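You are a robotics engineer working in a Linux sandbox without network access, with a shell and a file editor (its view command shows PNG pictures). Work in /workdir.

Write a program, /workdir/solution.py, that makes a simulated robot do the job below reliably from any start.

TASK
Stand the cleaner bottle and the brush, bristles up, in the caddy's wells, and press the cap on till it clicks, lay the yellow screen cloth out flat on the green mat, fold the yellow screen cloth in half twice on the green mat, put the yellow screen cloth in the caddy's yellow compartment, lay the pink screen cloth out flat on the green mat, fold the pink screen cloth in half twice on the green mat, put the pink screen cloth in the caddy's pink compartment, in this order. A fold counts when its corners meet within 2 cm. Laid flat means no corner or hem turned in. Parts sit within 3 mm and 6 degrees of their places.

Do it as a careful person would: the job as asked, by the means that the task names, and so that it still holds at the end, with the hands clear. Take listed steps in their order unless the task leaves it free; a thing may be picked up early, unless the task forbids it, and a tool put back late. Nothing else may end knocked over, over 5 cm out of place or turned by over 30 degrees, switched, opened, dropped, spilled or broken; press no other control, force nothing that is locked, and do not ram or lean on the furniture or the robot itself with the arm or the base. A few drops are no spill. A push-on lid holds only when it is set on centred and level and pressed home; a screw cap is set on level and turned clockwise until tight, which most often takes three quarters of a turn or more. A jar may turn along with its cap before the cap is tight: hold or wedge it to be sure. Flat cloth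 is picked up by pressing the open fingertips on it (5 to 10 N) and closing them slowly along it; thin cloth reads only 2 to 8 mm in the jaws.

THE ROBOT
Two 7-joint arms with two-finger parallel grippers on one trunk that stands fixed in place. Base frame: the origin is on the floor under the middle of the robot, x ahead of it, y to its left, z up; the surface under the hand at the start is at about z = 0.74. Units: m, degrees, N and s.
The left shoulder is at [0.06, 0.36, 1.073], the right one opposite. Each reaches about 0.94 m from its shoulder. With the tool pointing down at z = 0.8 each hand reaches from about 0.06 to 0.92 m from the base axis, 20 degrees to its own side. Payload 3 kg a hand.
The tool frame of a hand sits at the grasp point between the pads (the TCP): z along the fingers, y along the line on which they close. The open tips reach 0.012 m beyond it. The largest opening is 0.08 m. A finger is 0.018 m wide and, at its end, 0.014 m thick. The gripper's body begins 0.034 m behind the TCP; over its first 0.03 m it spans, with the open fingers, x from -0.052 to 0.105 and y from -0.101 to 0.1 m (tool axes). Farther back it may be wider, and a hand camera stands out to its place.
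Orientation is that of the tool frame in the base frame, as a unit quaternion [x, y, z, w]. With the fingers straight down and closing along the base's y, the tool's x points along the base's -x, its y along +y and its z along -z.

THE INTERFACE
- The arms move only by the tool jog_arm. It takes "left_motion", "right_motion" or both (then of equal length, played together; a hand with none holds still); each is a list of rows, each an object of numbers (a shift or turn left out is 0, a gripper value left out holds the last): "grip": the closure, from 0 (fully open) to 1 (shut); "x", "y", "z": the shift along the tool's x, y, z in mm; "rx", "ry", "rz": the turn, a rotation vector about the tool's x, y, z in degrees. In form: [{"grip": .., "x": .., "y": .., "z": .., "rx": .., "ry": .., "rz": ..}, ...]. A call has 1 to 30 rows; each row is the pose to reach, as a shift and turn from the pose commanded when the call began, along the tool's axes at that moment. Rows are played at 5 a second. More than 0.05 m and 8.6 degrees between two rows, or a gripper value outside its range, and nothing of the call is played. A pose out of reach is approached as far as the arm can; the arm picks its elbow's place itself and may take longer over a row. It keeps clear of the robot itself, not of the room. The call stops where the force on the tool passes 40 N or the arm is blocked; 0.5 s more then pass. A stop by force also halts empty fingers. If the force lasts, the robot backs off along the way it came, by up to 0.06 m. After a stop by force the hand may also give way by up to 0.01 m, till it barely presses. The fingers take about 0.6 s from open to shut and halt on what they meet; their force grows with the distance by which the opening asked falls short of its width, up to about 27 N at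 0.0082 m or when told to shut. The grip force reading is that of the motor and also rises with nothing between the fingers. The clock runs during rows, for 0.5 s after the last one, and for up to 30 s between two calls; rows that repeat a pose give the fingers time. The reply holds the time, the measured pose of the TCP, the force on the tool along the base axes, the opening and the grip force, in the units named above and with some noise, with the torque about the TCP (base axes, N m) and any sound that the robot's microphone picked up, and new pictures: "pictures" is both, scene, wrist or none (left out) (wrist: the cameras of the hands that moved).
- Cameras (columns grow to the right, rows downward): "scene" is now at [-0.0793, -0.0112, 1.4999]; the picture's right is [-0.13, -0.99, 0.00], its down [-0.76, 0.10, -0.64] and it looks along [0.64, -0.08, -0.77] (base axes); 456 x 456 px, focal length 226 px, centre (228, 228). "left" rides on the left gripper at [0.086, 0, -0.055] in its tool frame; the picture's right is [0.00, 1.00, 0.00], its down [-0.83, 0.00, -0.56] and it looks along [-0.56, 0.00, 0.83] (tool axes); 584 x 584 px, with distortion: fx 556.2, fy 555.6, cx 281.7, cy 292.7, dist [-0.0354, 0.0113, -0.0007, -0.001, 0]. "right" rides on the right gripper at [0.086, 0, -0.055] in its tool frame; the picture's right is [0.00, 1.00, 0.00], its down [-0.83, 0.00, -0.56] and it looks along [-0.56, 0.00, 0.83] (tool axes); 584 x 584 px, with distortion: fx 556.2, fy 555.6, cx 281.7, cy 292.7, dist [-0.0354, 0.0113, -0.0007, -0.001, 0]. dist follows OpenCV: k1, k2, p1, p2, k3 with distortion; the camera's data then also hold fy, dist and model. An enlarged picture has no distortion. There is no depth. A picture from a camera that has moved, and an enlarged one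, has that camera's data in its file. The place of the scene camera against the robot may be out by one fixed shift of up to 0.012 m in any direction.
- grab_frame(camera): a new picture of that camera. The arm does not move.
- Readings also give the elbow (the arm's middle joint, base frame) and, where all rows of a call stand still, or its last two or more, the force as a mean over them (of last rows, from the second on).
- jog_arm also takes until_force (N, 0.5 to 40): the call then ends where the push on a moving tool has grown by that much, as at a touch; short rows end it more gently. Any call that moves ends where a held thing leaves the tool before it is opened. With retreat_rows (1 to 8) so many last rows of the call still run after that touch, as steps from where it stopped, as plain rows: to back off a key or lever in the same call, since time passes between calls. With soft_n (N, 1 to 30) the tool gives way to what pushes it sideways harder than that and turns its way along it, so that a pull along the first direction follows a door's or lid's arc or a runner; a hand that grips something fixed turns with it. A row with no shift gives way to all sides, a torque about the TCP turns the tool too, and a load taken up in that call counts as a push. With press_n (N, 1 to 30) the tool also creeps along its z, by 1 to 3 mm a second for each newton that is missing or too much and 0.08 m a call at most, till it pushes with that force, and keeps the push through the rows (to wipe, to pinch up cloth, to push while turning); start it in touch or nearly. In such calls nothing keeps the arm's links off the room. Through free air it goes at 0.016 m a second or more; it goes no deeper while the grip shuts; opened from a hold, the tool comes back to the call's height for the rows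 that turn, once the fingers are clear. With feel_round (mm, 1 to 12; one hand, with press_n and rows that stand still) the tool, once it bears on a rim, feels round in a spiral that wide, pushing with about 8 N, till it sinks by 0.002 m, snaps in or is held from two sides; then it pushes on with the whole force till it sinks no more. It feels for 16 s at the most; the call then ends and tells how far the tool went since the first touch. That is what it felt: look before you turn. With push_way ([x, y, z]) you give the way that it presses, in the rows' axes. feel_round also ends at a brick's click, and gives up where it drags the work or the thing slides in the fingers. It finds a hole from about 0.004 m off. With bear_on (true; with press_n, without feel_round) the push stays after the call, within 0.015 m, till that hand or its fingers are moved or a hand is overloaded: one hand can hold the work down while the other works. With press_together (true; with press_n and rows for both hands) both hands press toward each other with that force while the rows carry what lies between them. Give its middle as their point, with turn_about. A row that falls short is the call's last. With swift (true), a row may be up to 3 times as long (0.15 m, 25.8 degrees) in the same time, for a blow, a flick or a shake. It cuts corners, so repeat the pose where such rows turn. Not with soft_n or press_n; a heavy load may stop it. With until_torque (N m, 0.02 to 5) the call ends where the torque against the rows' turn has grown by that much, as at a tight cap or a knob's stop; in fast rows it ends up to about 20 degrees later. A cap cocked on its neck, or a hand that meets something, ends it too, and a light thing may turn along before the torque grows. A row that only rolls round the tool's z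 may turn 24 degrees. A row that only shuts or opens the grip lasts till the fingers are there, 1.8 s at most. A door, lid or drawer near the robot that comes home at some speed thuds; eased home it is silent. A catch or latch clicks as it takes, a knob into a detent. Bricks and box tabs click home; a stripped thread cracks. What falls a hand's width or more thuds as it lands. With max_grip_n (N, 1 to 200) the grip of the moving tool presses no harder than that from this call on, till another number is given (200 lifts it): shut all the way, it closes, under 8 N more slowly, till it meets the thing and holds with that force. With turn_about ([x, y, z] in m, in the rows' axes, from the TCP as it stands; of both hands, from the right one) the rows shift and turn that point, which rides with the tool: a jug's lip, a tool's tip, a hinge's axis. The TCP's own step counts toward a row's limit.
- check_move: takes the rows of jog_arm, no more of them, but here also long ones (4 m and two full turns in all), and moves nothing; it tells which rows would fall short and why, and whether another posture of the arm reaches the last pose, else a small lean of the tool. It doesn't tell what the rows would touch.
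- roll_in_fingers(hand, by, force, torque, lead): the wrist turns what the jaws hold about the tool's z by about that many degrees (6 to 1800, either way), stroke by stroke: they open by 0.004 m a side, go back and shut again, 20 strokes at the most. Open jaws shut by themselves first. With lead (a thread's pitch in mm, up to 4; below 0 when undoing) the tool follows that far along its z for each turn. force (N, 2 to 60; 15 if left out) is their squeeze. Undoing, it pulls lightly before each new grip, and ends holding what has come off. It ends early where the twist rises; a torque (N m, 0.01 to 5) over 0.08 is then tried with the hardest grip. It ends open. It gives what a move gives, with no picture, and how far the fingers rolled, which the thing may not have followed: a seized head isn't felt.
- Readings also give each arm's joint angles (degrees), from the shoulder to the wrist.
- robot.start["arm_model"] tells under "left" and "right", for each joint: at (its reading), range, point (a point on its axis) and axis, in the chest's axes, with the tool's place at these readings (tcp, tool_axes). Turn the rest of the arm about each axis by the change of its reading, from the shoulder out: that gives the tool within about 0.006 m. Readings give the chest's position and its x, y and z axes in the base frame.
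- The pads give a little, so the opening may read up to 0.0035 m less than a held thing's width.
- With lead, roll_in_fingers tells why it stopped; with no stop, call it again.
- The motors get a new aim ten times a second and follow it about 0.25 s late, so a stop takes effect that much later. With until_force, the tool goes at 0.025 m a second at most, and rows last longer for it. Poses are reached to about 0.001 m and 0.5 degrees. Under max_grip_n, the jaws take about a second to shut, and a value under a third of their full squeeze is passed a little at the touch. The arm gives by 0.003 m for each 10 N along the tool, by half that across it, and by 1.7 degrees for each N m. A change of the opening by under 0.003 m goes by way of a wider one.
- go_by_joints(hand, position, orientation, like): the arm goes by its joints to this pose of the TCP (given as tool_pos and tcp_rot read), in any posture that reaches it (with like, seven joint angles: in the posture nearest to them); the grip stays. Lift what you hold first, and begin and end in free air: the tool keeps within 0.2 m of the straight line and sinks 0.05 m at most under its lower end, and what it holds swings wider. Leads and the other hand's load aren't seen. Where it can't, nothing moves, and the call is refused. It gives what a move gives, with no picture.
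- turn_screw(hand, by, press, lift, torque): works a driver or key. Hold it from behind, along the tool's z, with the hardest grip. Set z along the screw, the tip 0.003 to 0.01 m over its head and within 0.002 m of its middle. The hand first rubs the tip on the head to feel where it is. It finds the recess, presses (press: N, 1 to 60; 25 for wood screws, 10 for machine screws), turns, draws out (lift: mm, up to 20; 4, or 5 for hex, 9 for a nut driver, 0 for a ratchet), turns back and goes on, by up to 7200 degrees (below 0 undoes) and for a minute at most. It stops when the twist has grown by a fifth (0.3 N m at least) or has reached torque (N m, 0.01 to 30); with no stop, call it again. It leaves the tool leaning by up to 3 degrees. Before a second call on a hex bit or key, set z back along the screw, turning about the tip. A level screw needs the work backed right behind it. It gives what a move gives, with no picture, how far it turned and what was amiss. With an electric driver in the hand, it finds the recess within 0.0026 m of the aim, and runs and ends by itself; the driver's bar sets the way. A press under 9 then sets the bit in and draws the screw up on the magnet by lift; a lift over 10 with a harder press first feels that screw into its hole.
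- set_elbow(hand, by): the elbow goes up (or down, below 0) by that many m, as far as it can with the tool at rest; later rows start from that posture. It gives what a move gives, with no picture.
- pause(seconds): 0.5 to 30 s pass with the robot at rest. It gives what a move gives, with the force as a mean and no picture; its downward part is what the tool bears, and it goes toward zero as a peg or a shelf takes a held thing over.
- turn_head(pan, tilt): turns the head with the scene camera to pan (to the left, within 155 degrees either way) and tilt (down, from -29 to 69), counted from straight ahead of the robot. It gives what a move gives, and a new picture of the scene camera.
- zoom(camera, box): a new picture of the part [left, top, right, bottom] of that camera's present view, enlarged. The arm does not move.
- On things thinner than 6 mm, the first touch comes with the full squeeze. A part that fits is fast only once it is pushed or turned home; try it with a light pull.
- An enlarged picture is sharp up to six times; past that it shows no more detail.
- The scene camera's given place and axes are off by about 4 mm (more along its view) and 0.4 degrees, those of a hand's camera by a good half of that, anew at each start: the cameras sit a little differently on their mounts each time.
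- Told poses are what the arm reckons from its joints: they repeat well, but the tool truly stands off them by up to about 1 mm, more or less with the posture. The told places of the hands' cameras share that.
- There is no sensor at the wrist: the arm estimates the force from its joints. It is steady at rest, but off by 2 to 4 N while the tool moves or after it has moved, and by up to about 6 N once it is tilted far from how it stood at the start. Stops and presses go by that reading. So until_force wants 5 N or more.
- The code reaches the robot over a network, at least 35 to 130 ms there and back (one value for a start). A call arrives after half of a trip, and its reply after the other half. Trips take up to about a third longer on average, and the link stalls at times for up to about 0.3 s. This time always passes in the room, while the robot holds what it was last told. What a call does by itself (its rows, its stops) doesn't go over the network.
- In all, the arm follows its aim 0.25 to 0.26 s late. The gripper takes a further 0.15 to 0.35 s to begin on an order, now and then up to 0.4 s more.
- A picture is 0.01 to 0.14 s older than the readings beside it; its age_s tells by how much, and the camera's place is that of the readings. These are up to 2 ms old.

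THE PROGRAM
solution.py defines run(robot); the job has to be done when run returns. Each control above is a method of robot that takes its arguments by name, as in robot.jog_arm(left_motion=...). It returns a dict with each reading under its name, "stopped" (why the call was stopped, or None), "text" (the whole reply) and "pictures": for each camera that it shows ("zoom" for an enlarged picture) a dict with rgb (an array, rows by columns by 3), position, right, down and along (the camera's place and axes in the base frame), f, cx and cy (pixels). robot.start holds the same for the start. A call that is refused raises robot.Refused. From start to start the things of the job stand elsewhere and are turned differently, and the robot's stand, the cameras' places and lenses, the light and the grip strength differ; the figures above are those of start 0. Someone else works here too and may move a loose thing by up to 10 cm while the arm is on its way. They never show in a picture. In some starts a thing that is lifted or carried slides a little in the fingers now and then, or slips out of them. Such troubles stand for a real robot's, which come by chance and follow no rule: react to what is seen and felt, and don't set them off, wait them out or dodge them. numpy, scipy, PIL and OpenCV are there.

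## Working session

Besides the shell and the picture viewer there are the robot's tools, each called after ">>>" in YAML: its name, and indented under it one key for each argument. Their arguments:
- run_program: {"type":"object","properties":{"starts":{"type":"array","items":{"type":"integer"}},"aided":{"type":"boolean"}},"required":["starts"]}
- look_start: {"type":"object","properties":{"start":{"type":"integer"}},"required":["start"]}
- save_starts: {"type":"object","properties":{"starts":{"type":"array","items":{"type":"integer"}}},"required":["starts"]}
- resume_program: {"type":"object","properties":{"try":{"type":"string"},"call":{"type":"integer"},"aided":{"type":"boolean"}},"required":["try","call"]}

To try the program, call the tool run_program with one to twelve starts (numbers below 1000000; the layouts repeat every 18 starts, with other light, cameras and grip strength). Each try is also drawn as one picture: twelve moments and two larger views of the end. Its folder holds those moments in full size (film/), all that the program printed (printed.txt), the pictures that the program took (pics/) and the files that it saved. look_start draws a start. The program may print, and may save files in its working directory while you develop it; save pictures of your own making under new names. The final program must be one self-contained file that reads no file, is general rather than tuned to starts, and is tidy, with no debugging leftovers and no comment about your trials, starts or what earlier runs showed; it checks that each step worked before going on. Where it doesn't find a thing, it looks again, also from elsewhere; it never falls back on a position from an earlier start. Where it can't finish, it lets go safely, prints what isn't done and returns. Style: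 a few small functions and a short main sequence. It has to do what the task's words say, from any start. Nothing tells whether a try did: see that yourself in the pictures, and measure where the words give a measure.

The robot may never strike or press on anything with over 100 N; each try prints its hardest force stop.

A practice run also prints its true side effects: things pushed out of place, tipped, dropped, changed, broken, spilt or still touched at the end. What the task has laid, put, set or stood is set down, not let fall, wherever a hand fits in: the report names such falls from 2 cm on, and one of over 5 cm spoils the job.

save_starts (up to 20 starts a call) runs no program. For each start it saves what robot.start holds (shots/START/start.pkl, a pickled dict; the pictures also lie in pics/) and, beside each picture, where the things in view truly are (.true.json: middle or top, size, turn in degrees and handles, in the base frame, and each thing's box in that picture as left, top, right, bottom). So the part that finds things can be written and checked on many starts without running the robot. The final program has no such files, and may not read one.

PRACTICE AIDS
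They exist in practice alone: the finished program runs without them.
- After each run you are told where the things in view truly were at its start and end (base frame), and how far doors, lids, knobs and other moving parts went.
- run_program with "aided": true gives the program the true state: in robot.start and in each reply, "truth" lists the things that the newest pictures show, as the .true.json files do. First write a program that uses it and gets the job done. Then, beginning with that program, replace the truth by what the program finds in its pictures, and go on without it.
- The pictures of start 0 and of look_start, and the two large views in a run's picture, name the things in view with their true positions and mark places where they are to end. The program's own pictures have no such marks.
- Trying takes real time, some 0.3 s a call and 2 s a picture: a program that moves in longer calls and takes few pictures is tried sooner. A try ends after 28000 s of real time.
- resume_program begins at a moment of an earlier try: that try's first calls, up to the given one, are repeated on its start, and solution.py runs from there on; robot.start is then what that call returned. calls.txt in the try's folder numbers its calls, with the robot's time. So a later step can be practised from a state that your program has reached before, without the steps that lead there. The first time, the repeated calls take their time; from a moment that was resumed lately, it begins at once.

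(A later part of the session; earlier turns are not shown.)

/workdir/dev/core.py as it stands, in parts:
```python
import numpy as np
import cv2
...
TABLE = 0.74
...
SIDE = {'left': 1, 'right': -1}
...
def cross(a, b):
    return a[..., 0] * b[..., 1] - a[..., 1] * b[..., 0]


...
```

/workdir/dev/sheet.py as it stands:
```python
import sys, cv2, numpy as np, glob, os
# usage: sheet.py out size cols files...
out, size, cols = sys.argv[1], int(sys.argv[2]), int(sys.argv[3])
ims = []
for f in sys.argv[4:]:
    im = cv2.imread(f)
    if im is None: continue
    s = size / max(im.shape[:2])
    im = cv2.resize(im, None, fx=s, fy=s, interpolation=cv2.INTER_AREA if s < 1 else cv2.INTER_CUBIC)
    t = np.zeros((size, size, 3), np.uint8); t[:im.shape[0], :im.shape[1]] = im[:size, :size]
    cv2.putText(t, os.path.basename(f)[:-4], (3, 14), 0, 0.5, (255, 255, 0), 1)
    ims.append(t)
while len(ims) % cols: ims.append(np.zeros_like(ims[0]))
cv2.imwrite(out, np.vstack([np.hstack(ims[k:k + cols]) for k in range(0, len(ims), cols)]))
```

View /workdir/view/a.png

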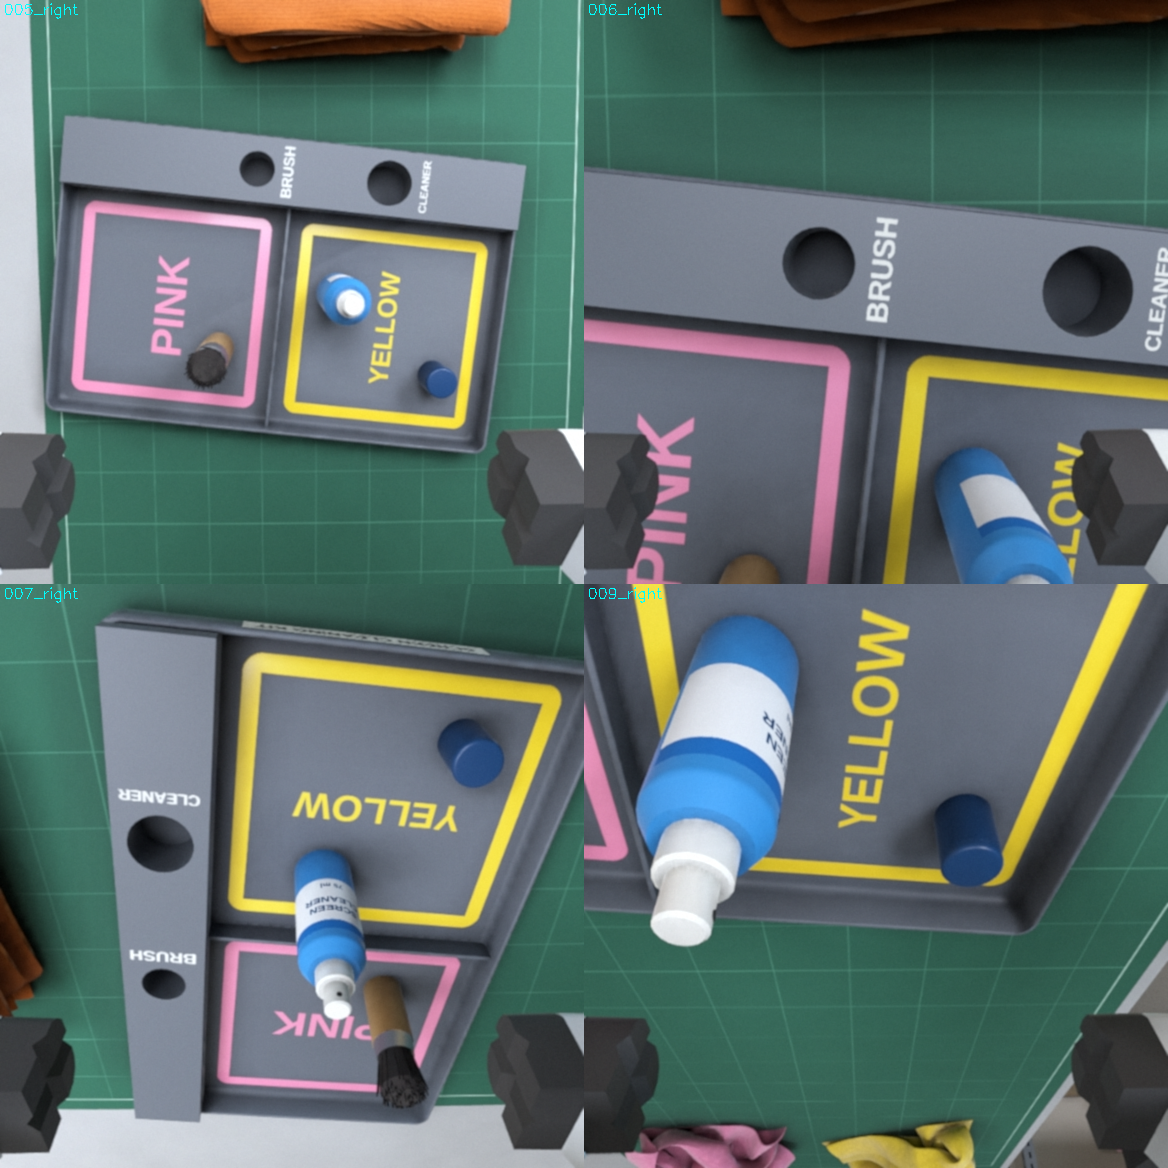

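```bash
cd /workdir; ls runs/007_start1 runs/007_start1/pics | head -60; cat dev/grid.sh; cat dev/e4.py | head -80; ls view | head -80
```

```text
runs/007_start1:
calls.txt
film
film.png
log.jsonl
o0.png
pics
printed.txt
solution.py

runs/007_start1/pics:
000_left.json
000_left.png
000_right.json
000_right.png
000_scene.json
000_scene.png
009_left.json
009_left.png
009_right.json
009_right.png
#!/bin/bash
# grid.sh run size out "starts" "names"
cd /workdir; F=""; n=0
for s in $4; do n=0; for k in $5; do n=$((n+1)); f=runs/$1_start$s/$k.png; if [ -f $f ]; then cp $f /tmp/s${s}_$(basename $k).png; F="$F /tmp/s${s}_$(basename $k).png"; else F="$F dev/blank.png"; fi; done; done
python3 dev/sheet.py view/$3.png $2 $((n*${6:-1})) $F
def run(robot):
    robot = Logged(robot)
    rig = Rig(robot)
    lay = layout(robot)
    if lay == 4:
        N = 'yellow screen cloth'
        y = truth(robot.start, N); mat = np.array(truth(robot.start, 'green mat')['top'])
        mx, my = mat[:2]
        c = np.array(y['centre'])
        k = np.array(y['own_corners'][2]); d = (c - k)[:2]; d /= np.linalg.norm(d)
        p = k[:2] + 0.025 * d
        yaw = wrapyaw(np.degrees(np.arctan2(d[1], d[0])))
        rig.go({'left': [([*p, 0.9], down(yaw), 0.5)], 'right': [([0.42, -0.4, 1.1], down(), 0.5)]})
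        print(rig.s['left_joint angles'])
        pinch(rig, {'left': (p, yaw)})
        print(rig.s['left_joint angles'])
        rig.go({'left': [([*p, 0.85], None, None), ([p[0] - 0.02, p[1] - 0.1, 1.13], down(yaw), None), ([mx - 0.11, my + 0.04, 1.16], down(90), None)]}, step=0.035)
        print(rig.s['left_joint angles'])
        return
    cases = {1: [(-90, 0, 90, 0, 0, 0), (-90, 15, 90, 15, 0, 0), (-45, 0, 45, 0, 0, 0), (0, 0, 0, 0, 0, 0)],
             2: [(-90, 0, 90, 0, 0.1, 0), (-90, 0, 90, 0, 0.2, 0), (-90, 0, 90, 0, 0, 0.1), (-90, 0, 90, 0, 0, 0.3)],
             3: [(-135, 0, 135, 0, 0, 0), (45, 0, -45, 0, 0, 0), (-90, 0, 0, 0, 0, 0), (-45, 0, 135, 0, 0.1, 0)]}[lay]
    for yl, pl, yr, pr, dx, dz in cases:
        G = lambda y: {'left': [([0.5 + dx / 2, y, 0.93 + dz], down(yl, pl), 0.5)], 'right': [([0.5 - dx / 2, -y, 0.93], down(yr, pr), 0.5)]}
        rig.go(G(0.2))
        r = rig.go(G(0.02), step=0.015)
        print((yl, pl, yr, pr, dx, dz), rig.pos('left'), rig.pos('right'), r['time'], r['text'].split('head pan')[1][20:200])
        rig.go(G(0.2))
a.png
s.png
s2.png
scenes0.png
scenes1.png
w_left.png
w_right.png
```

```bash
cd /workdir; cat dev/e5.py | head -70; echo ......; cat dev/e8.py
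```

```text
def head(d): return np.degrees(np.arctan2(d[1], d[0]))
SIDE = {'left': 1, 'right': -1}
def hand_yaw(h, yaw): return wrapyaw(yaw, -80 * SIDE[h])
def reach(h, p): return np.hypot(p[0] - 0.06, p[1] - 0.36 * SIDE[h])

def look(rig, c, name, box, tag, hands=('left', 'right')):
    g = {}
    for h in hands:
        p, R = top_view([c[0], c[1] + 0.0 * SIDE[h]], 0.44, -8, -90 * SIDE[h])
        g[h] = [(p, R, 0)]
    r = rig.go(g, step=0.048, turn=8.4, pictures='wrist')
    ims = [ortho(r['pictures'][h], box) for h in hands]
    ms = [colour_mask(im, name) for im in ims]
    seen = [(im.max(2) > 0) & ~((im.astype(int).max(2) - im.min(2) < 14) & (im.max(2) < 75)) for im in ims]
    m = (np.any(ms, 0) & np.all([m | ~s for m, s in zip(ms, seen)], 0)).astype(np.uint8)
    o = outline(m, box)
    T = tips(o)
    K = truth(r, name + ' screen cloth')
    rig.robot.note(tag, K['own_corners'], K['lies_open'])
    px = lambda p: (int((p[1] - box[2]) / RES), int((p[0] - box[0]) / RES))
    im = np.ascontiguousarray(np.where(seen[0][..., None], ims[0], ims[-1])[..., ::-1])
    for q in o[::2]: cv2.circle(im, px(q), 0, (255, 255, 255), -1)
    for k in K['own_corners']: cv2.circle(im, px(k), 6, (0, 0, 255), 2)
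    for t in T:
        cv2.line(im, px(t['p']), px(t['p'] + 0.02 * t['d']), (255, 0, 0), 2)
        cv2.putText(im, f"{t['ang']:.0f}/{t['score']:.2f}", px(t['p']), 0, 0.5, (255, 255, 255), 1)
    cv2.putText(im, f"open {K['lies_open']} area {cv2.contourArea(o.astype(np.float32)):.4f}", (5, 40), 0, 0.6, (255, 255, 255), 1)
    return o, T, im

def run(robot):
    robot = Logged(robot)
    rig = Rig(robot)
    lay = layout(robot)
    name = 'yellow'
    N = name + ' screen cloth'
    y = truth(robot.start, N); mx, my = truth(robot.start, 'green mat')['top'][:2]
    c = np.array(y['centre'])
    k = np.array(y['own_corners'][2]); d = unit((c - k)[:2])
    p = k[:2] + 0.025 * d
    yaw = hand_yaw('left', head(d))
    rig.go({'left': [([*p, 0.9], down(yaw), 0.5)], 'right': [([0.45, -0.3, 1.1], down(60), 0.5)]}, step=0.048, turn=8.4)
    pinch(rig, {'left': (p, yaw)})
    X = mx - 0.10
    yw = [-90, -10, -170, -50][lay % 4]
    rig.go({'left': [([*p, 0.85], None, None), ([p[0] - 0.02, p[1] - 0.1, 1.13], down(yaw), None), ([X, my + 0.02, 1.16], down(yw), None)]}, step=0.035)
    path = [([X, my + 0.06, 1.12], None, None), ([X, my + 0.16, 1.02], None, None), ([X, my + 0.28, 0.86], None, None), ([X, my + 0.37, 0.78], None, None), ([X, my + 0.42, 0.76], None, None)]
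    rig.go({'left': path + [(None, None, 0.6)] * 3 + [([X, my + 0.43, 0.84], None, None)]}, step=0.03)
    box = (mx - 0.3, mx + 0.25, my - 0.05, my + 0.5)
    cen = [X, my + 0.24]
    Y = my + 0.19
    for it in range(4):
        o, T, im = look(rig, cen, name, box, f'look{it}')
        best = None
        for a in T:
            for b in T:
                D = a['p'] - b['p']; L = np.linalg.norm(D)
                if D[1] < 0.15 or L < 0.22 or reach('left', a['p']) > 0.8 or reach('right', b['p']) > 0.8: continue
                s = (a['score'] + 0.15) * (b['score'] + 0.15) * (0.15 + np.exp(-((L - 0.28) / 0.03) ** 2))
                if best is None or s > best[0]: best = (s, a, b)
        if best:
            for t in best[1:]: cv2.circle(im, (int((t['p'][1] - box[2]) / RES), int((t['p'][0] - box[0]) / RES)), 14, (255, 255, 0), 2)
        cv2.imwrite(f'o{it}.png', im[::-1, ::-1] if False else im)
        if best is None or it == 3: break
        _, a, b = best
        spots = {h: (t['p'] + 0.022 * t['d'], hand_yaw(h, head(t['d']))) for h, t in (('left', a), ('right', b))}
        r = pinch(rig, spots)
        sep = np.linalg.norm(spots['left'][0] - spots['right'][0])
        def both(x, z, half, yaw=90): 
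            return {h: [([x, Y + SIDE[h] * half, z], down(-yaw * SIDE[h]), None)] for h in SIDE}
......
def run(robot):
    robot = Logged(robot)
    arms = Arms(robot)
    mx, my = 0.657, -0.125
    F = np.array([mx - 0.08, my + 0.19])
    Q = dev_quad(arms, F, 'yellow', 'o1')
    M = (Q + np.roll(Q, -1, 0)) / 2
    k = M @ towards(-50)
    d = towards(180)
    fold(arms, M[np.argmin(k)], M[np.argmax(k)], 0, F + 0.1 * d, d, 10, 0.08, inset=0.018, pics='wrist')
    Q = dev_quad(arms, F, 'yellow', 'o2')
```

```bash
cd /workdir; for r in 006 007; do for d in runs/${r}_*; do echo $d $(ls $d | grep '^o'); done; done; dev/grid.sh 007 400 a "2 3 6" "o0 o1 o2 o3"; python3 dev/sheet.py view/b.png 584 3 runs/020_start{4,15,7}/pics/005_left.png
```

```text
runs/006_start1 o0.png o1.png
runs/006_start11 o0.png
runs/006_start12 o0.png o1.png o2.png
runs/006_start2 o0.png
runs/006_start3 o0.png o1.png o2.png o3.png
runs/006_start4 o0.png o1.png o2.png o3.png
runs/006_start6 o0.png o1.png o2.png
runs/006_start9 o0.png o1.png o2.png
runs/007_start1 o0.png
runs/007_start10 o0.png
runs/007_start11 o0.png
runs/007_start2 o0.png
runs/007_start3 o0.png
runs/007_start6 o0.png o1.png
```

View /workdir/view/a.png

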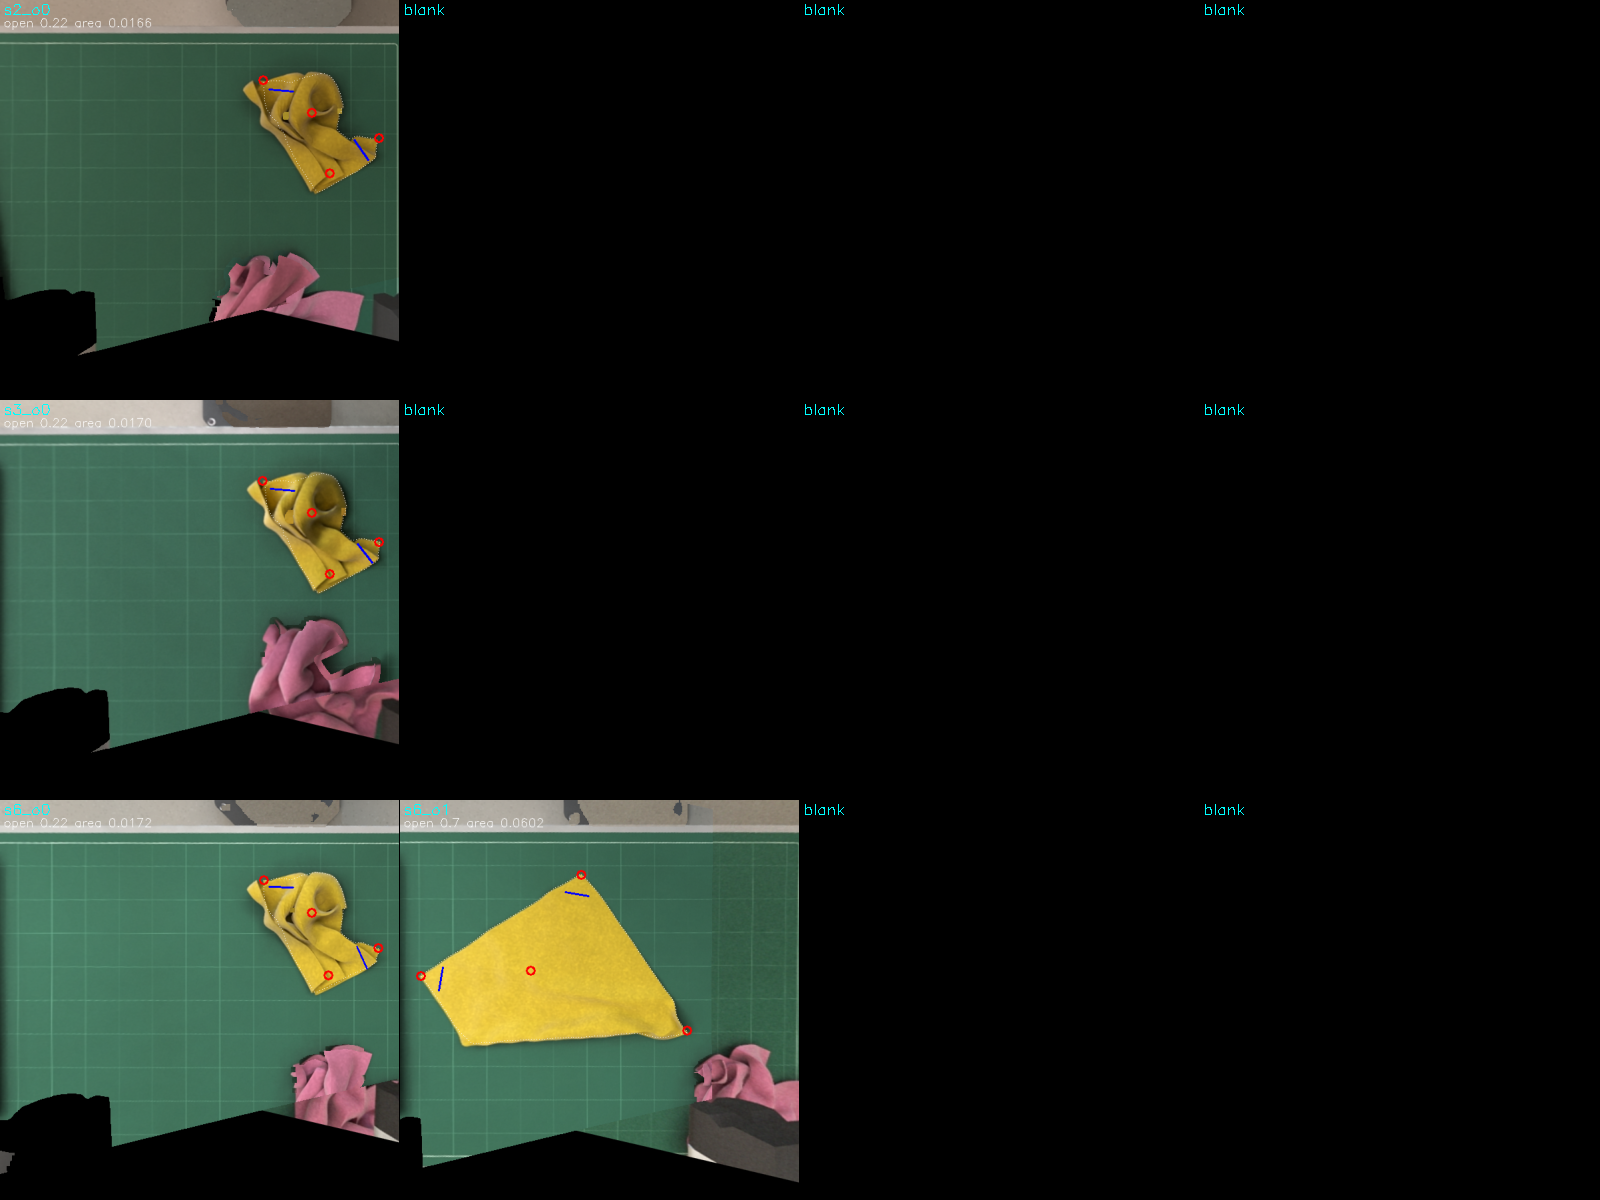

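View /workdir/view/b.png

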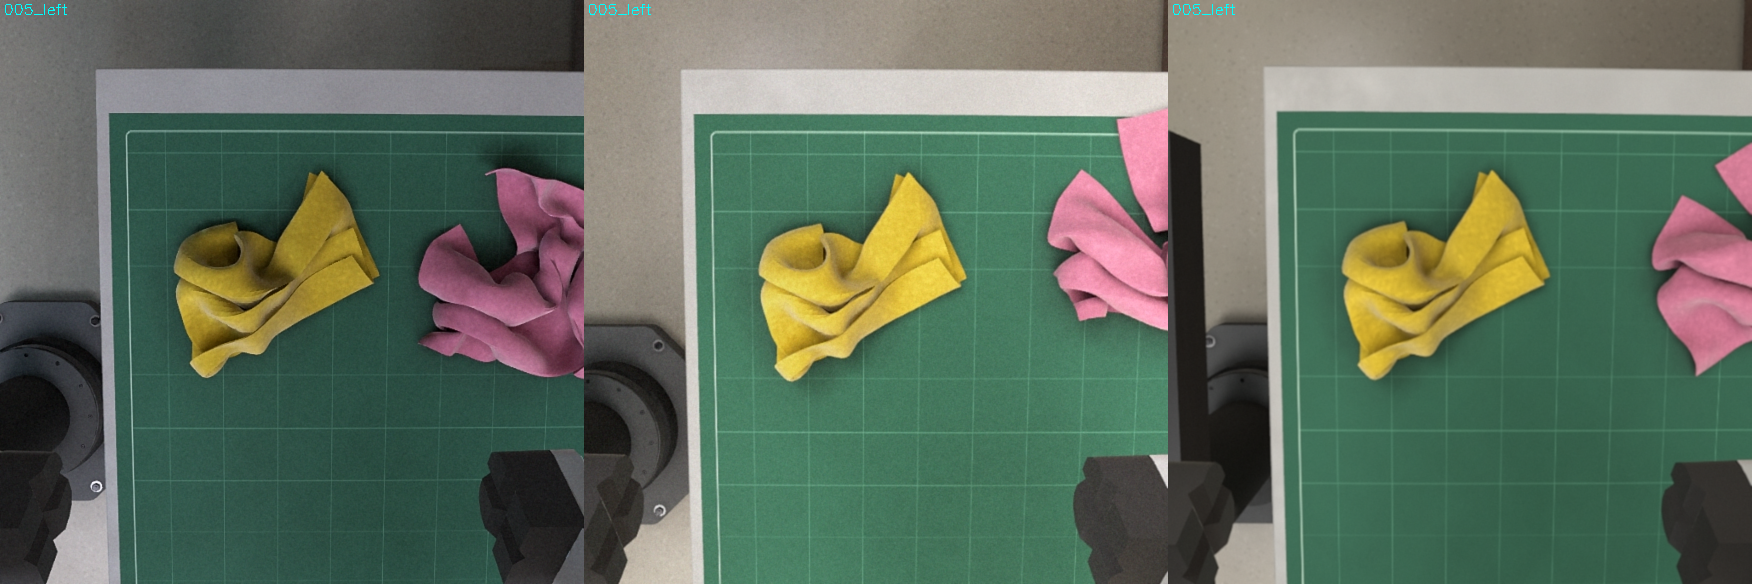

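```bash
cd /workdir; dev/grid.sh 006 380 a "3 4 6 12" "o0 o1 o2 o3"; cat dev/e6.py | sed -n 1,70p
```

```text
NAN = float('nan')
def run(robot):
    robot = Logged(robot)
    rig = Rig(robot)
    lay = layout(robot)
    name = 'yellow'
    N = name + ' screen cloth'
    y = truth(robot.start, N); mx, my = truth(robot.start, 'green mat')['top'][:2]
    c = np.array(y['centre'])
    k = np.array(y['own_corners'][2]); d = unit((c - k)[:2])
    p = k[:2] + 0.03 * d
    yaw = hand_yaw('left', head(d))
    rig.go({'left': [([*p, 0.9], down(yaw), 0.5)], 'right': [([0.45, -0.3, 1.1], down(60), 0.5)]}, step=0.048, turn=8.4)
    r = pinch2(rig, {'left': (p, yaw)})
    print('w', r['left_width'], end=' ')
    X = mx - 0.11
    yw = [-90, -20, -160][lay % 3]
    r = glide(rig, {'left': [(*p, 0.82, NAN), (c[0], c[1], 1.0, NAN), (c[0], c[1] - 0.02, 1.15, NAN), (X, my + 0.07, 1.16, yw)]}, speed=0.22)
    print(r['left_width'])
    glide(rig, {'left': [(X, my + 0.23, 1.04, NAN), (X, my + 0.46, 0.81, NAN), (X, my + 0.52, 0.757, NAN)]}, speed=0.18)
    release(rig, {'left': (0, 0.005)})
    box = (mx - 0.3, mx + 0.3, my - 0.03, my + 0.57)
    cen = [X, my + 0.33]
    for it in range(4):
        o, T, im, K, px = look(rig, cen, name, box, f'look{it}')
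        near = lambda q: min(T, key=lambda t: np.linalg.norm(t['p'] - q[:2]))
        spots = None
        if it == 0:
            A = max(T, key=lambda t: t['p'][1]); C = max(T, key=lambda t: np.linalg.norm(t['p'] - A['p']))
            s = 1 if C['runs'][1] > C['runs'][0] else -1
            n = int(min(max(C['runs']) - 0.02, 0.11) / 0.002)
            i = C['i'] + s * n
            tan = unit(o[(i + 6) % len(o)] - o[(i - 6) % len(o)]); nrm = np.array([-tan[1], tan[0]])
            spots = {'left': (A['p'] + 0.028 * A['d'], hand_yaw('left', head(A['d']))), 'right': (o[i % len(o)] + 0.014 * nrm, hand_yaw('right', head(nrm)))}
        else:
            best = None
            TT = [t for t in T if np.linalg.norm(K[:, :2] - t['p'], axis=1).min() < 0.02]
            for a in TT:
                for b in TT:
                    D = a['p'] - b['p']; L = np.linalg.norm(D)
                    sp = {h: (t['p'] + 0.03 * t['d'], hand_yaw(h, head(t['d']))) for h, t in (('left', a), ('right', b))}
                    if D[1] < 0.1 or not 0.22 < L < 0.33 or reach('left', a['p']) > 0.81 or reach('right', b['p']) > 0.81: continue
                    if clearance(*sp['left'], *sp['right']) < 0.015: continue
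                    s = (a['score'] + 0.15) * (b['score'] + 0.15) * (0.15 + np.exp(-((L - 0.28) / 0.03) ** 2))
                    if best is None or s > best: best, spots = s, sp
        if spots:
            for q, yw in spots.values():
                cv2.line(im, px(q - 0.018 * dirv(yw + 90)), px(q + 0.018 * dirv(yw + 90)), (255, 0, 0), 2)
        cv2.imwrite(f'o{it}.png', im)
        if spots is None or it == 3: break
        r = pinch2(rig, spots)
        w0 = r['left_width'], r['right_width']
        sep = np.linalg.norm(spots['left'][0] - spots['right'][0])
        mid = (spots['left'][0] + spots['right'][0]) / 2
        x0 = max(0.33, mx - 0.33); Y = my + 0.19
        half = sep / 2 - 0.015
        r = glide(rig, {h: [(*rig.pos(h)[:2], 0.80, NAN), (mid[0], mid[1] + SIDE[h] * half, 1.05, -90 * SIDE[h]), (x0, Y + SIDE[h] * half, 1.08, NAN)] for h in SIDE}, speed=0.2)
        if min(r['left_width'], r['right_width']) < 0.001: 
            print('lost', w0, r['left_width'], r['right_width']); break
        r = rig.go({h: [([x0, Y + SIDE[h] * 0.2, 1.08], None, None)] for h in SIDE}, step=0.005, until_force=5)
        half = (rig.pos('left') - rig.pos('right'))[1] / 2
        print('sep', round(sep, 3), '->', round(2 * half, 3), w0, r['left_width'], r['right_width'])
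        half -= 0.009
        Y = my + 0.04 + half
        x1 = max(0.70, mx + 0.05)
        glide(rig, {h: [(x0 + 0.01, Y + SIDE[h] * half, 1.06, NAN), (x0 + 0.16, Y + SIDE[h] * half, 0.95, NAN), (x1 - 0.05, Y + SIDE[h] * half, 0.79, -110 * SIDE[h]), (x1, Y + SIDE[h] * half, 0.757, -125 * SIDE[h])] for h in SIDE}, speed=0.16)
        release(rig, {h: (0.004, 0.004 * SIDE[h]) for h in SIDE})
        cen = [x1 - 0.13, Y]
```

View /workdir/view/a.png

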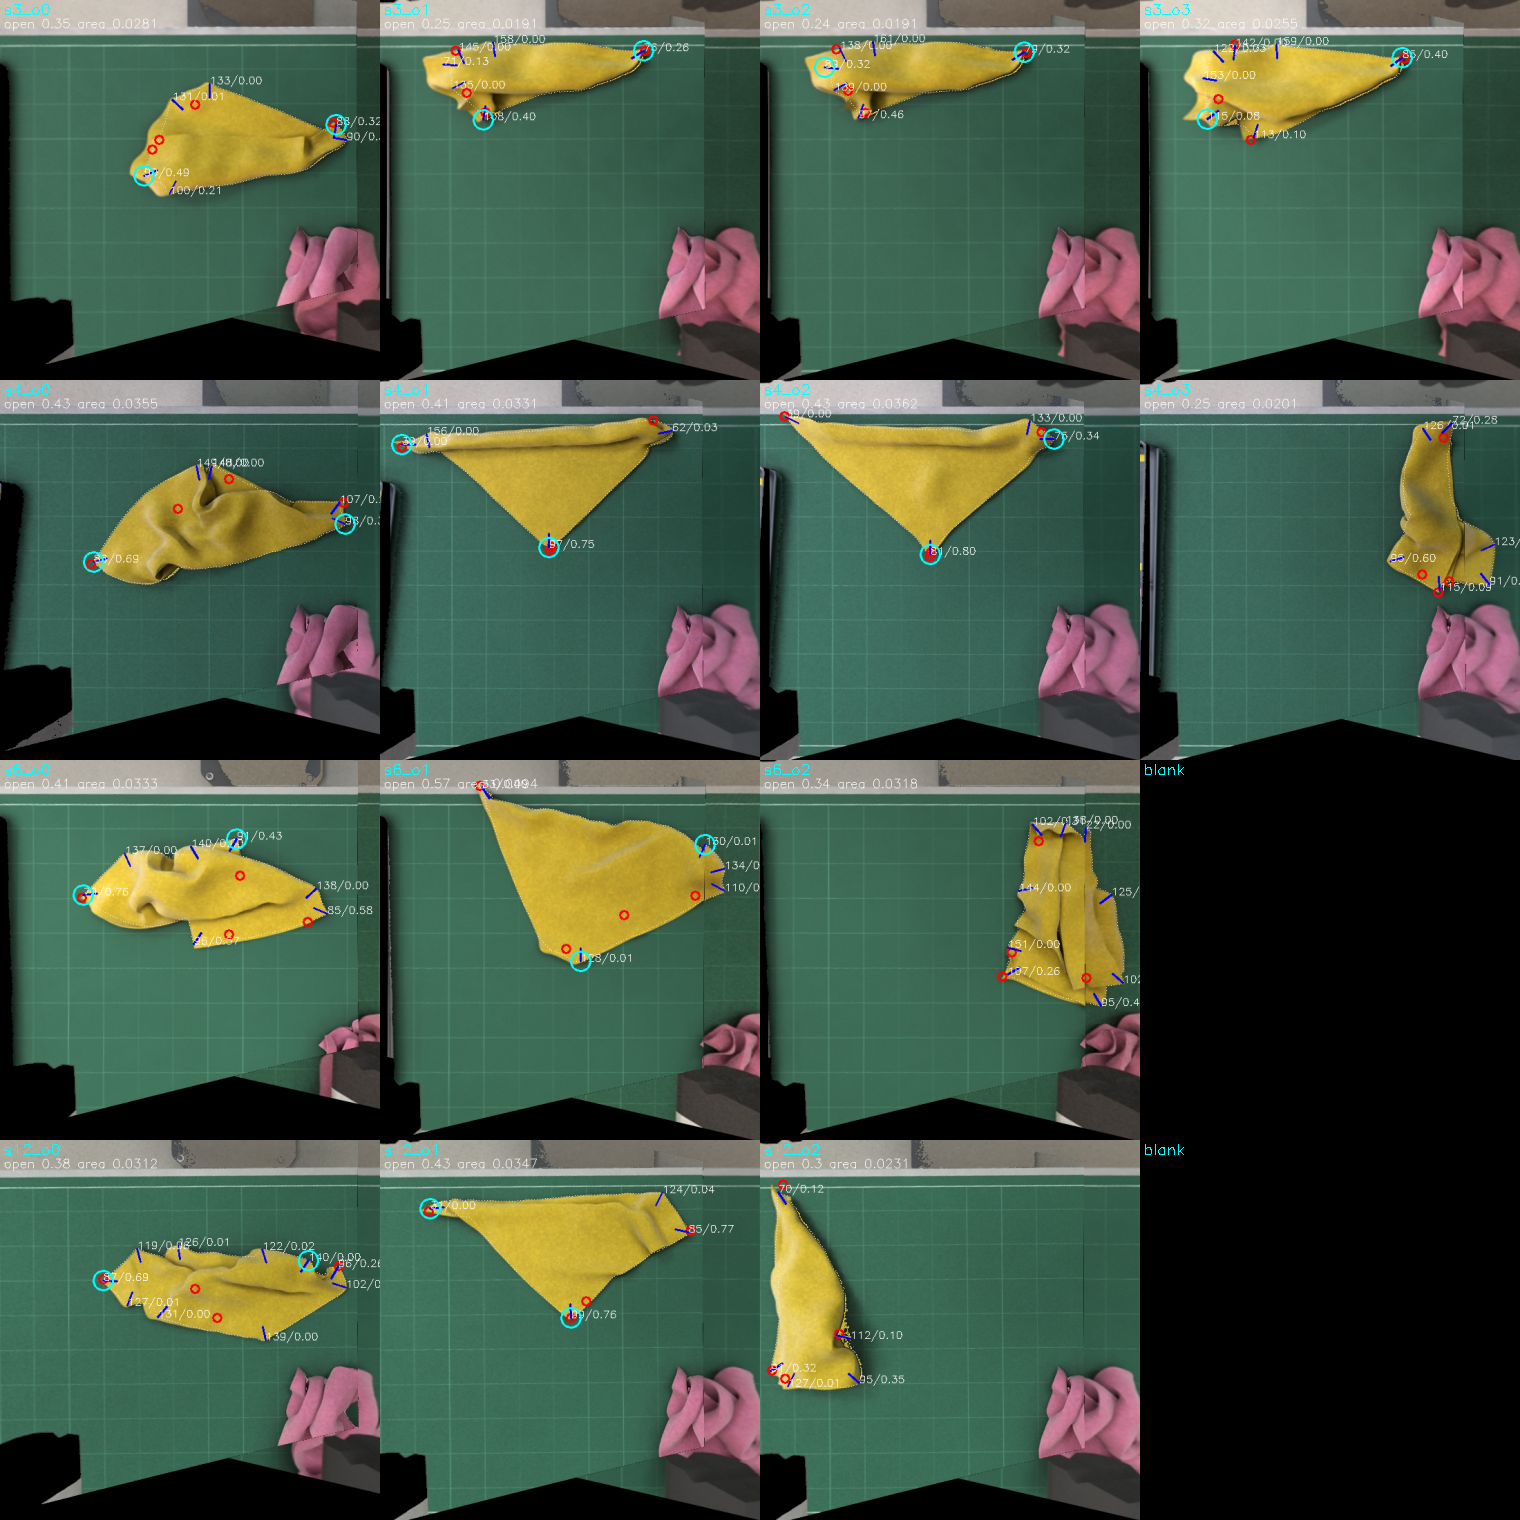

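```bash
cd /workdir; cat runs/020_start4/pics/001_left.json; echo; cat > dev/cam.py <<'EOF'


# ---------------------------------------------------------------- pictures

def axes(pic):
    return np.array([pic['right'], pic['down'], pic['along']])


def lens(pic):
    matrix = np.array([[pic['f'], 0, pic['cx'] - 0.5], [0, pic.get('fy') or pic['f'], pic['cy'] - 0.5], [0, 0, 1]])
    return matrix, np.array(pic['dist'] if pic.get('dist') is not None else [0] * 5, float)


def project(pic, points):
    """Pixels of points of the base frame; those far outside the view are put just outside it."""
    local = (np.reshape(points, (-1, 3)) - pic['position']) @ axes(pic).T
    local = np.clip(local / np.maximum(local[:, 2:], 1e-3), -1.5, 1.5)
    return cv2.projectPoints(local, np.zeros(3), np.zeros(3), *lens(pic))[0][:, 0]


def on_plane(pic, pixels, z):
    flat = cv2.undistortPoints(np.reshape(pixels, (-1, 1, 2)).astype(float), *lens(pic))[:, 0]
    rays = np.c_[flat, np.ones(len(flat))] @ axes(pic)
    return (pic['position'] + rays * (z - pic['position'][2]) / rays[:, 2:])[:, :2]


class Plan:
    """A picture redrawn as seen from straight above, true to scale at height z; rows run along x, columns along y."""

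    def __init__(self, pic, centre, half, z=TABLE, step=0.001):
        self.origin, self.step = np.asarray(centre[:2]) - half, step
        size = int(2 * half / step)
        coarse = np.arange(0, size + 8, 8) * step
        grid = np.stack(np.meshgrid(coarse + self.origin[0], coarse + self.origin[1], z, indexing='ij'), axis=-1)
        pixels = project(pic, grid).reshape(len(coarse), len(coarse), 2).astype(np.float32)
        pixels = cv2.warpAffine(pixels, np.eye(2, 3) * 8, (size, size))
        self.rgb = cv2.remap(pic['rgb'], pixels, None, cv2.INTER_LINEAR)

    def points(self, pixels):
        return np.reshape(pixels, (-1, 2))[:, ::-1] * self.step + self.origin

    def outlines(self, mask):
        """The outlines of a mask, the largest first."""
        found = cv2.findContours(mask, cv2.RETR_EXTERNAL, cv2.CHAIN_APPROX_NONE)[0]
        return [self.points(c) for c in sorted(found, key=cv2.contourArea, reverse=True)]


def colour(rgb, name):
    r, g, b = cv2.split(cv2.GaussianBlur(rgb.astype(np.float32), (0, 0), 0.9) + 1)
    rg, rb, bg = (r - g) / (r + g), (r - b) / (r + b), (b - g) / (b + g)
    mask = {'yellow': (rg > -0.06) & (rg < 0.2) & (rb > 0.16) & (bg < -0.11) & (r > 25),
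            'pink': (rg > 0.09) & (bg > -0.04) & (r > 25),
            'green': (rg < -0.1) & (bg < -0.02),
            'blue': (rb < -0.25) & (bg > 0.08)}[name]
    return mask.astype(np.uint8)


def mat_marks(plan):
    """The mat's ruling with the shading taken out, and where the bare mat is."""
    grey = np.log(plan.rgb.astype(np.float32) @ [0.5, 0.3, 0.2] + 8)
    marks = cv2.GaussianBlur(grey, (0, 0), 1.3) - cv2.GaussianBlur(grey, (0, 0), 5)
    bare = cv2.erode(colour(cv2.medianBlur(plan.rgb, 7), 'green'), np.ones((41, 41), np.uint8))
    return np.clip(100 + marks * 1000, 0, 255).astype(np.uint8), bare


def mount_effect(pic, points):
    """How points seen on the table shift with a shift and a turn of the camera along its own axes."""
    rays = np.c_[points, np.full(len(points), TABLE)] - pic['position']
    moves = np.concatenate([np.tile(axes(pic), (len(rays), 1, 1)), np.cross(axes(pic), rays[:, None])], axis=1)
    return (moves - rays[:, None] * moves[..., 2:] / rays[:, None, 2:])[..., :2].transpose(0, 2, 1)


def mount_errors(views, centre):
    """The errors of the hand cameras' mounts that make all views (hand, picture) of the mat agree."""
    plans = [Plan(pic, centre, 0.25) for _, pic in views]
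    marks = [mat_marks(plan) for plan in plans]
    effects, misses = [np.zeros((0, 12))], [np.zeros(0)]
    for i, j in combinations(range(len(views)), 2):
        first = cv2.goodFeaturesToTrack(marks[i][0], 40, 0.1, 30, mask=marks[i][1] & marks[j][1], blockSize=9)
        if first is None:
            continue
        second = cv2.calcOpticalFlowPyrLK(marks[i][0], marks[j][0], first, None, winSize=(25, 25), maxLevel=1)[0]
        a, b = plans[i].points(first), plans[j].points(second)
        effect = np.zeros((len(a), 2, 2, 6))
        effect[:, :, int(views[i][0] == 'right')] += mount_effect(views[i][1], a)
        effect[:, :, int(views[j][0] == 'right')] -= mount_effect(views[j][1], b)
        effects.append(effect.reshape(-1, 12))
        misses.append((b - a).ravel())
    spread = np.tile(np.repeat([0.002, 0.004], 3), 2)
    effect, miss = np.vstack(effects) * spread, np.concatenate(misses)
    errors = np.zeros(12)
    for scale in (0.004, 0.002, 0.001, 0.0007):
        weight = 1 / (1 + ((effect @ errors - miss) / scale) ** 2) / 0.002 ** 2
        errors = np.linalg.solve(effect.T * weight @ effect + np.eye(12), effect.T * weight @ miss)
    if DEBUG: print(len(miss), np.median(abs(miss)) * 1000, np.median(abs(effect @ errors - miss)) * 1000)
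    return dict(zip(SIDE, (errors * spread).reshape(2, 6)))


def corrected(pic, error):
    turned = Rot.from_rotvec(error[3:] @ axes(pic)).apply(axes(pic))
    return {**pic, 'position': pic['position'] + error[:3] @ axes(pic), **dict(zip(('right', 'down', 'along'), turned))}
EOF
cat > dev/off.py <<'EOF'
import json, sys, glob, os
from itertools import combinations
exec(open('/workdir/dev/core.py').read()); DEBUG = True
exec(open('/workdir/dev/cam.py').read())
def load(p):
    j = json.load(open(p + '.json'))
    j = j.get('camera', j)
    pic = {k: (np.array(v) if isinstance(v, list) else v) for k, v in j.items()}
    pic['rgb'] = np.ascontiguousarray(cv2.imread(p + '.png')[..., ::-1])
    return pic
EOF
sed -i 's/^import numpy as np/from itertools import combinations\n\nimport numpy as np/' dev/core.py
```

```text
{"position": [0.3917, 0.1754, 1.0404], "right": [0.647, 0.7625, 0.0049], "down": [0.6283, -0.5368, 0.5631], "along": [0.4319, -0.3614, -0.8263], "f": 556.2, "cx": 281.7, "cy": 292.7, "fy": 555.6, "dist": [-0.0354, 0.0113, -0.0007, -0.001, 0], "model": "radial", "age_s": 0.031}
```

```bash
cd /workdir; cat > /tmp/t1.py <<'EOF'
exec(open('/workdir/dev/off.py').read())
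import time
for s,(mx,my) in {4:(.607,-.125),15:(.657,-.075),7:(.507,-.075)}.items():
    d=f'runs/020_start{s}/pics/'
    names=sorted(set(os.path.basename(p)[:3] for p in glob.glob(d+'*_left.png')))[1:4]
    views=[(h,load(d+n+'_'+h)) for n in names for h in SIDE]
    t=time.time(); E=mount_errors(views,(mx-0.06,my+0.17)); 
    print(s,round(time.time()-t,2),{h:np.r_[e[:3]*1000,np.degrees(e[3:])].round(2).tolist() for h,e in E.items()})
    # validation: grid phase in other pictures
    for h in SIDE:
        p=load(sorted(glob.glob(d+'*_scene.png'))[1][:-9]+h)
        for q in (p,corrected(p,E[h])):
            c=np.array([mx, my+(0.3 if h=='left' else -0.1)])
            pl=Plan(q,c,0.25); m,b=mat_marks(pl)
            w=np.maximum(m.astype(float)-110,0)*b
            xs=np.arange(500)*0.001+pl.origin[0]-mx; ys=np.arange(500)*0.001+pl.origin[1]-my
            ph=lambda prof,t:round(np.angle((prof*np.exp(2j*np.pi*t/0.05)).sum())/2/np.pi*50,1)
            print('   ',h,ph(w.sum(1),xs),ph(w.sum(0),ys),end='')
    print()
    if s==4: cv2.imwrite('view/a.png',np.hstack([mat_marks(Plan(v[1],(mx-0.06,my+0.17),0.25))[0] for v in views[:3]]))
EOF
python3 /tmp/t1.py
```

```text
1158 3.1556114554405212 0.4597582779513935
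4 0.24 {'left': [1.29, -1.43, -1.0, -0.33, 0.1, -0.08], 'right': [-0.05, 3.62, -0.54, -0.03, 0.02, 0.24]}
    left 9.3 3.0    left 1.3 1.4    right 0.3 -2.9    right 1.0 2.0
1136 1.3179630041122437 0.1929122107006729
15 0.24 {'left': [1.55, 0.15, 3.78, 0.11, -0.09, -0.07], 'right': [1.9, 0.18, -2.03, -0.05, -0.12, 0.2]}
    left 8.9 -2.6    left 5.9 -1.0    right -3.8 -0.4    right -5.3 0.6
1122 1.8370598554611206 0.23687549370258262
7 0.23 {'left': [0.94, -1.4, 2.55, 0.17, -0.15, 0.18], 'right': [0.63, 2.55, -1.83, 0.08, -0.11, -0.01]}
    left 8.3 -2.6    left 8.2 0.6    right 8.3 -1.1    right 7.7 1.5
```

View /workdir/view/a.png

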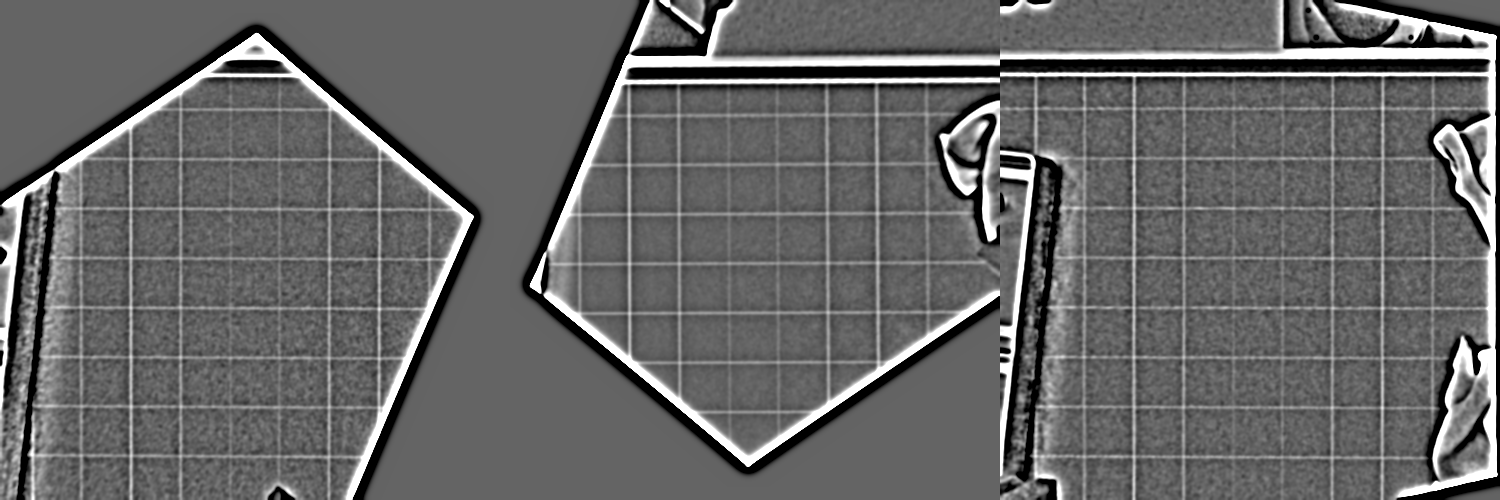

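```bash
cd /workdir; cat > /tmp/t1.py <<'EOF'
exec(open('/workdir/dev/off.py').read()); DEBUG=False
for s,(mx,my) in {4:(.607,-.125),15:(.657,-.075),7:(.507,-.075)}.items():
    d=f'runs/020_start{s}/pics/'
    names=sorted(set(os.path.basename(p)[:3] for p in glob.glob(d+'*_left.png')))[1:4]
    views=[(h,load(d+n+'_'+h)) for n in names for h in SIDE]
    E=mount_errors(views,(mx-0.06,my+0.17)); 
    for fix in (0,1):
      print(s,fix,end=': ')
      for f in sorted(glob.glob(d+'*_left.png')+glob.glob(d+'*_right.png'))[2:]:
        h=f[:-4].split('_')[-1]; p=load(f[:-4]); q=corrected(p,E[h]) if fix else p
        pl=Plan(q,(mx,my+(0.1 if f[-13:-4].strip('/')[:3]<'005' else 0.3 if h=='left' else -0.15)),0.26); g=cv2.GaussianBlur(pl.rgb[...,0].astype(np.float32),(0,0),1)
        m=g[18:36]; k=m.argmax(0); ok=(m.max(0)>1.4*m.min(0))&(m.min(0)>10)&(k>2)&(k<15)&(colour(pl.rgb,'green')[40]>0)&(colour(pl.rgb,'green')[15]>0)
        if ok.sum()>40:
            c=np.where(ok)[0]; a,b,e=m[k[c]-1,c],m[k[c],c],m[k[c]+1,c]
            print(os.path.basename(f)[:5],round(float(np.median(k[c]+0.5*(a-e)/(a-2*b+e)))+18-260,1),end=' ')
      print()
EOF
python3 /tmp/t1.py
```

```text
4 0: 001_l -235.1 002_l -236.1 002_r -233.4 004_l -232.8 004_r -236.7 005_l -236.5 005_r -233.9 009_r -230.6 
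4 1: 001_l -234.0 001_r -234.5 002_l -234.4 002_r -234.6 004_l -233.9 004_r -234.8 005_l -234.6 005_r -234.5 009_r -233.8 
15 0: 001_l -237.0 001_r -233.0 003_l -237.1 003_r -233.3 004_l -238.4 004_r -233.6 005_l -236.6 009_r -232.1 
15 1: 001_l -234.9 001_r -235.5 003_l -235.0 003_r -235.1 004_l -235.2 004_r -235.0 005_l -234.8 005_r -234.9 009_r -234.9 
7 0: 001_l -235.4 001_r -233.2 002_l -236.7 002_r -235.5 004_r -236.2 005_l -237.0 005_r -235.0 009_r -233.9 
7 1: 001_l -235.7 001_r -236.2 002_l -235.9 002_r -236.0 004_l -236.2 004_r -235.9 005_l -236.8 005_r -235.4 009_r -236.0 
```

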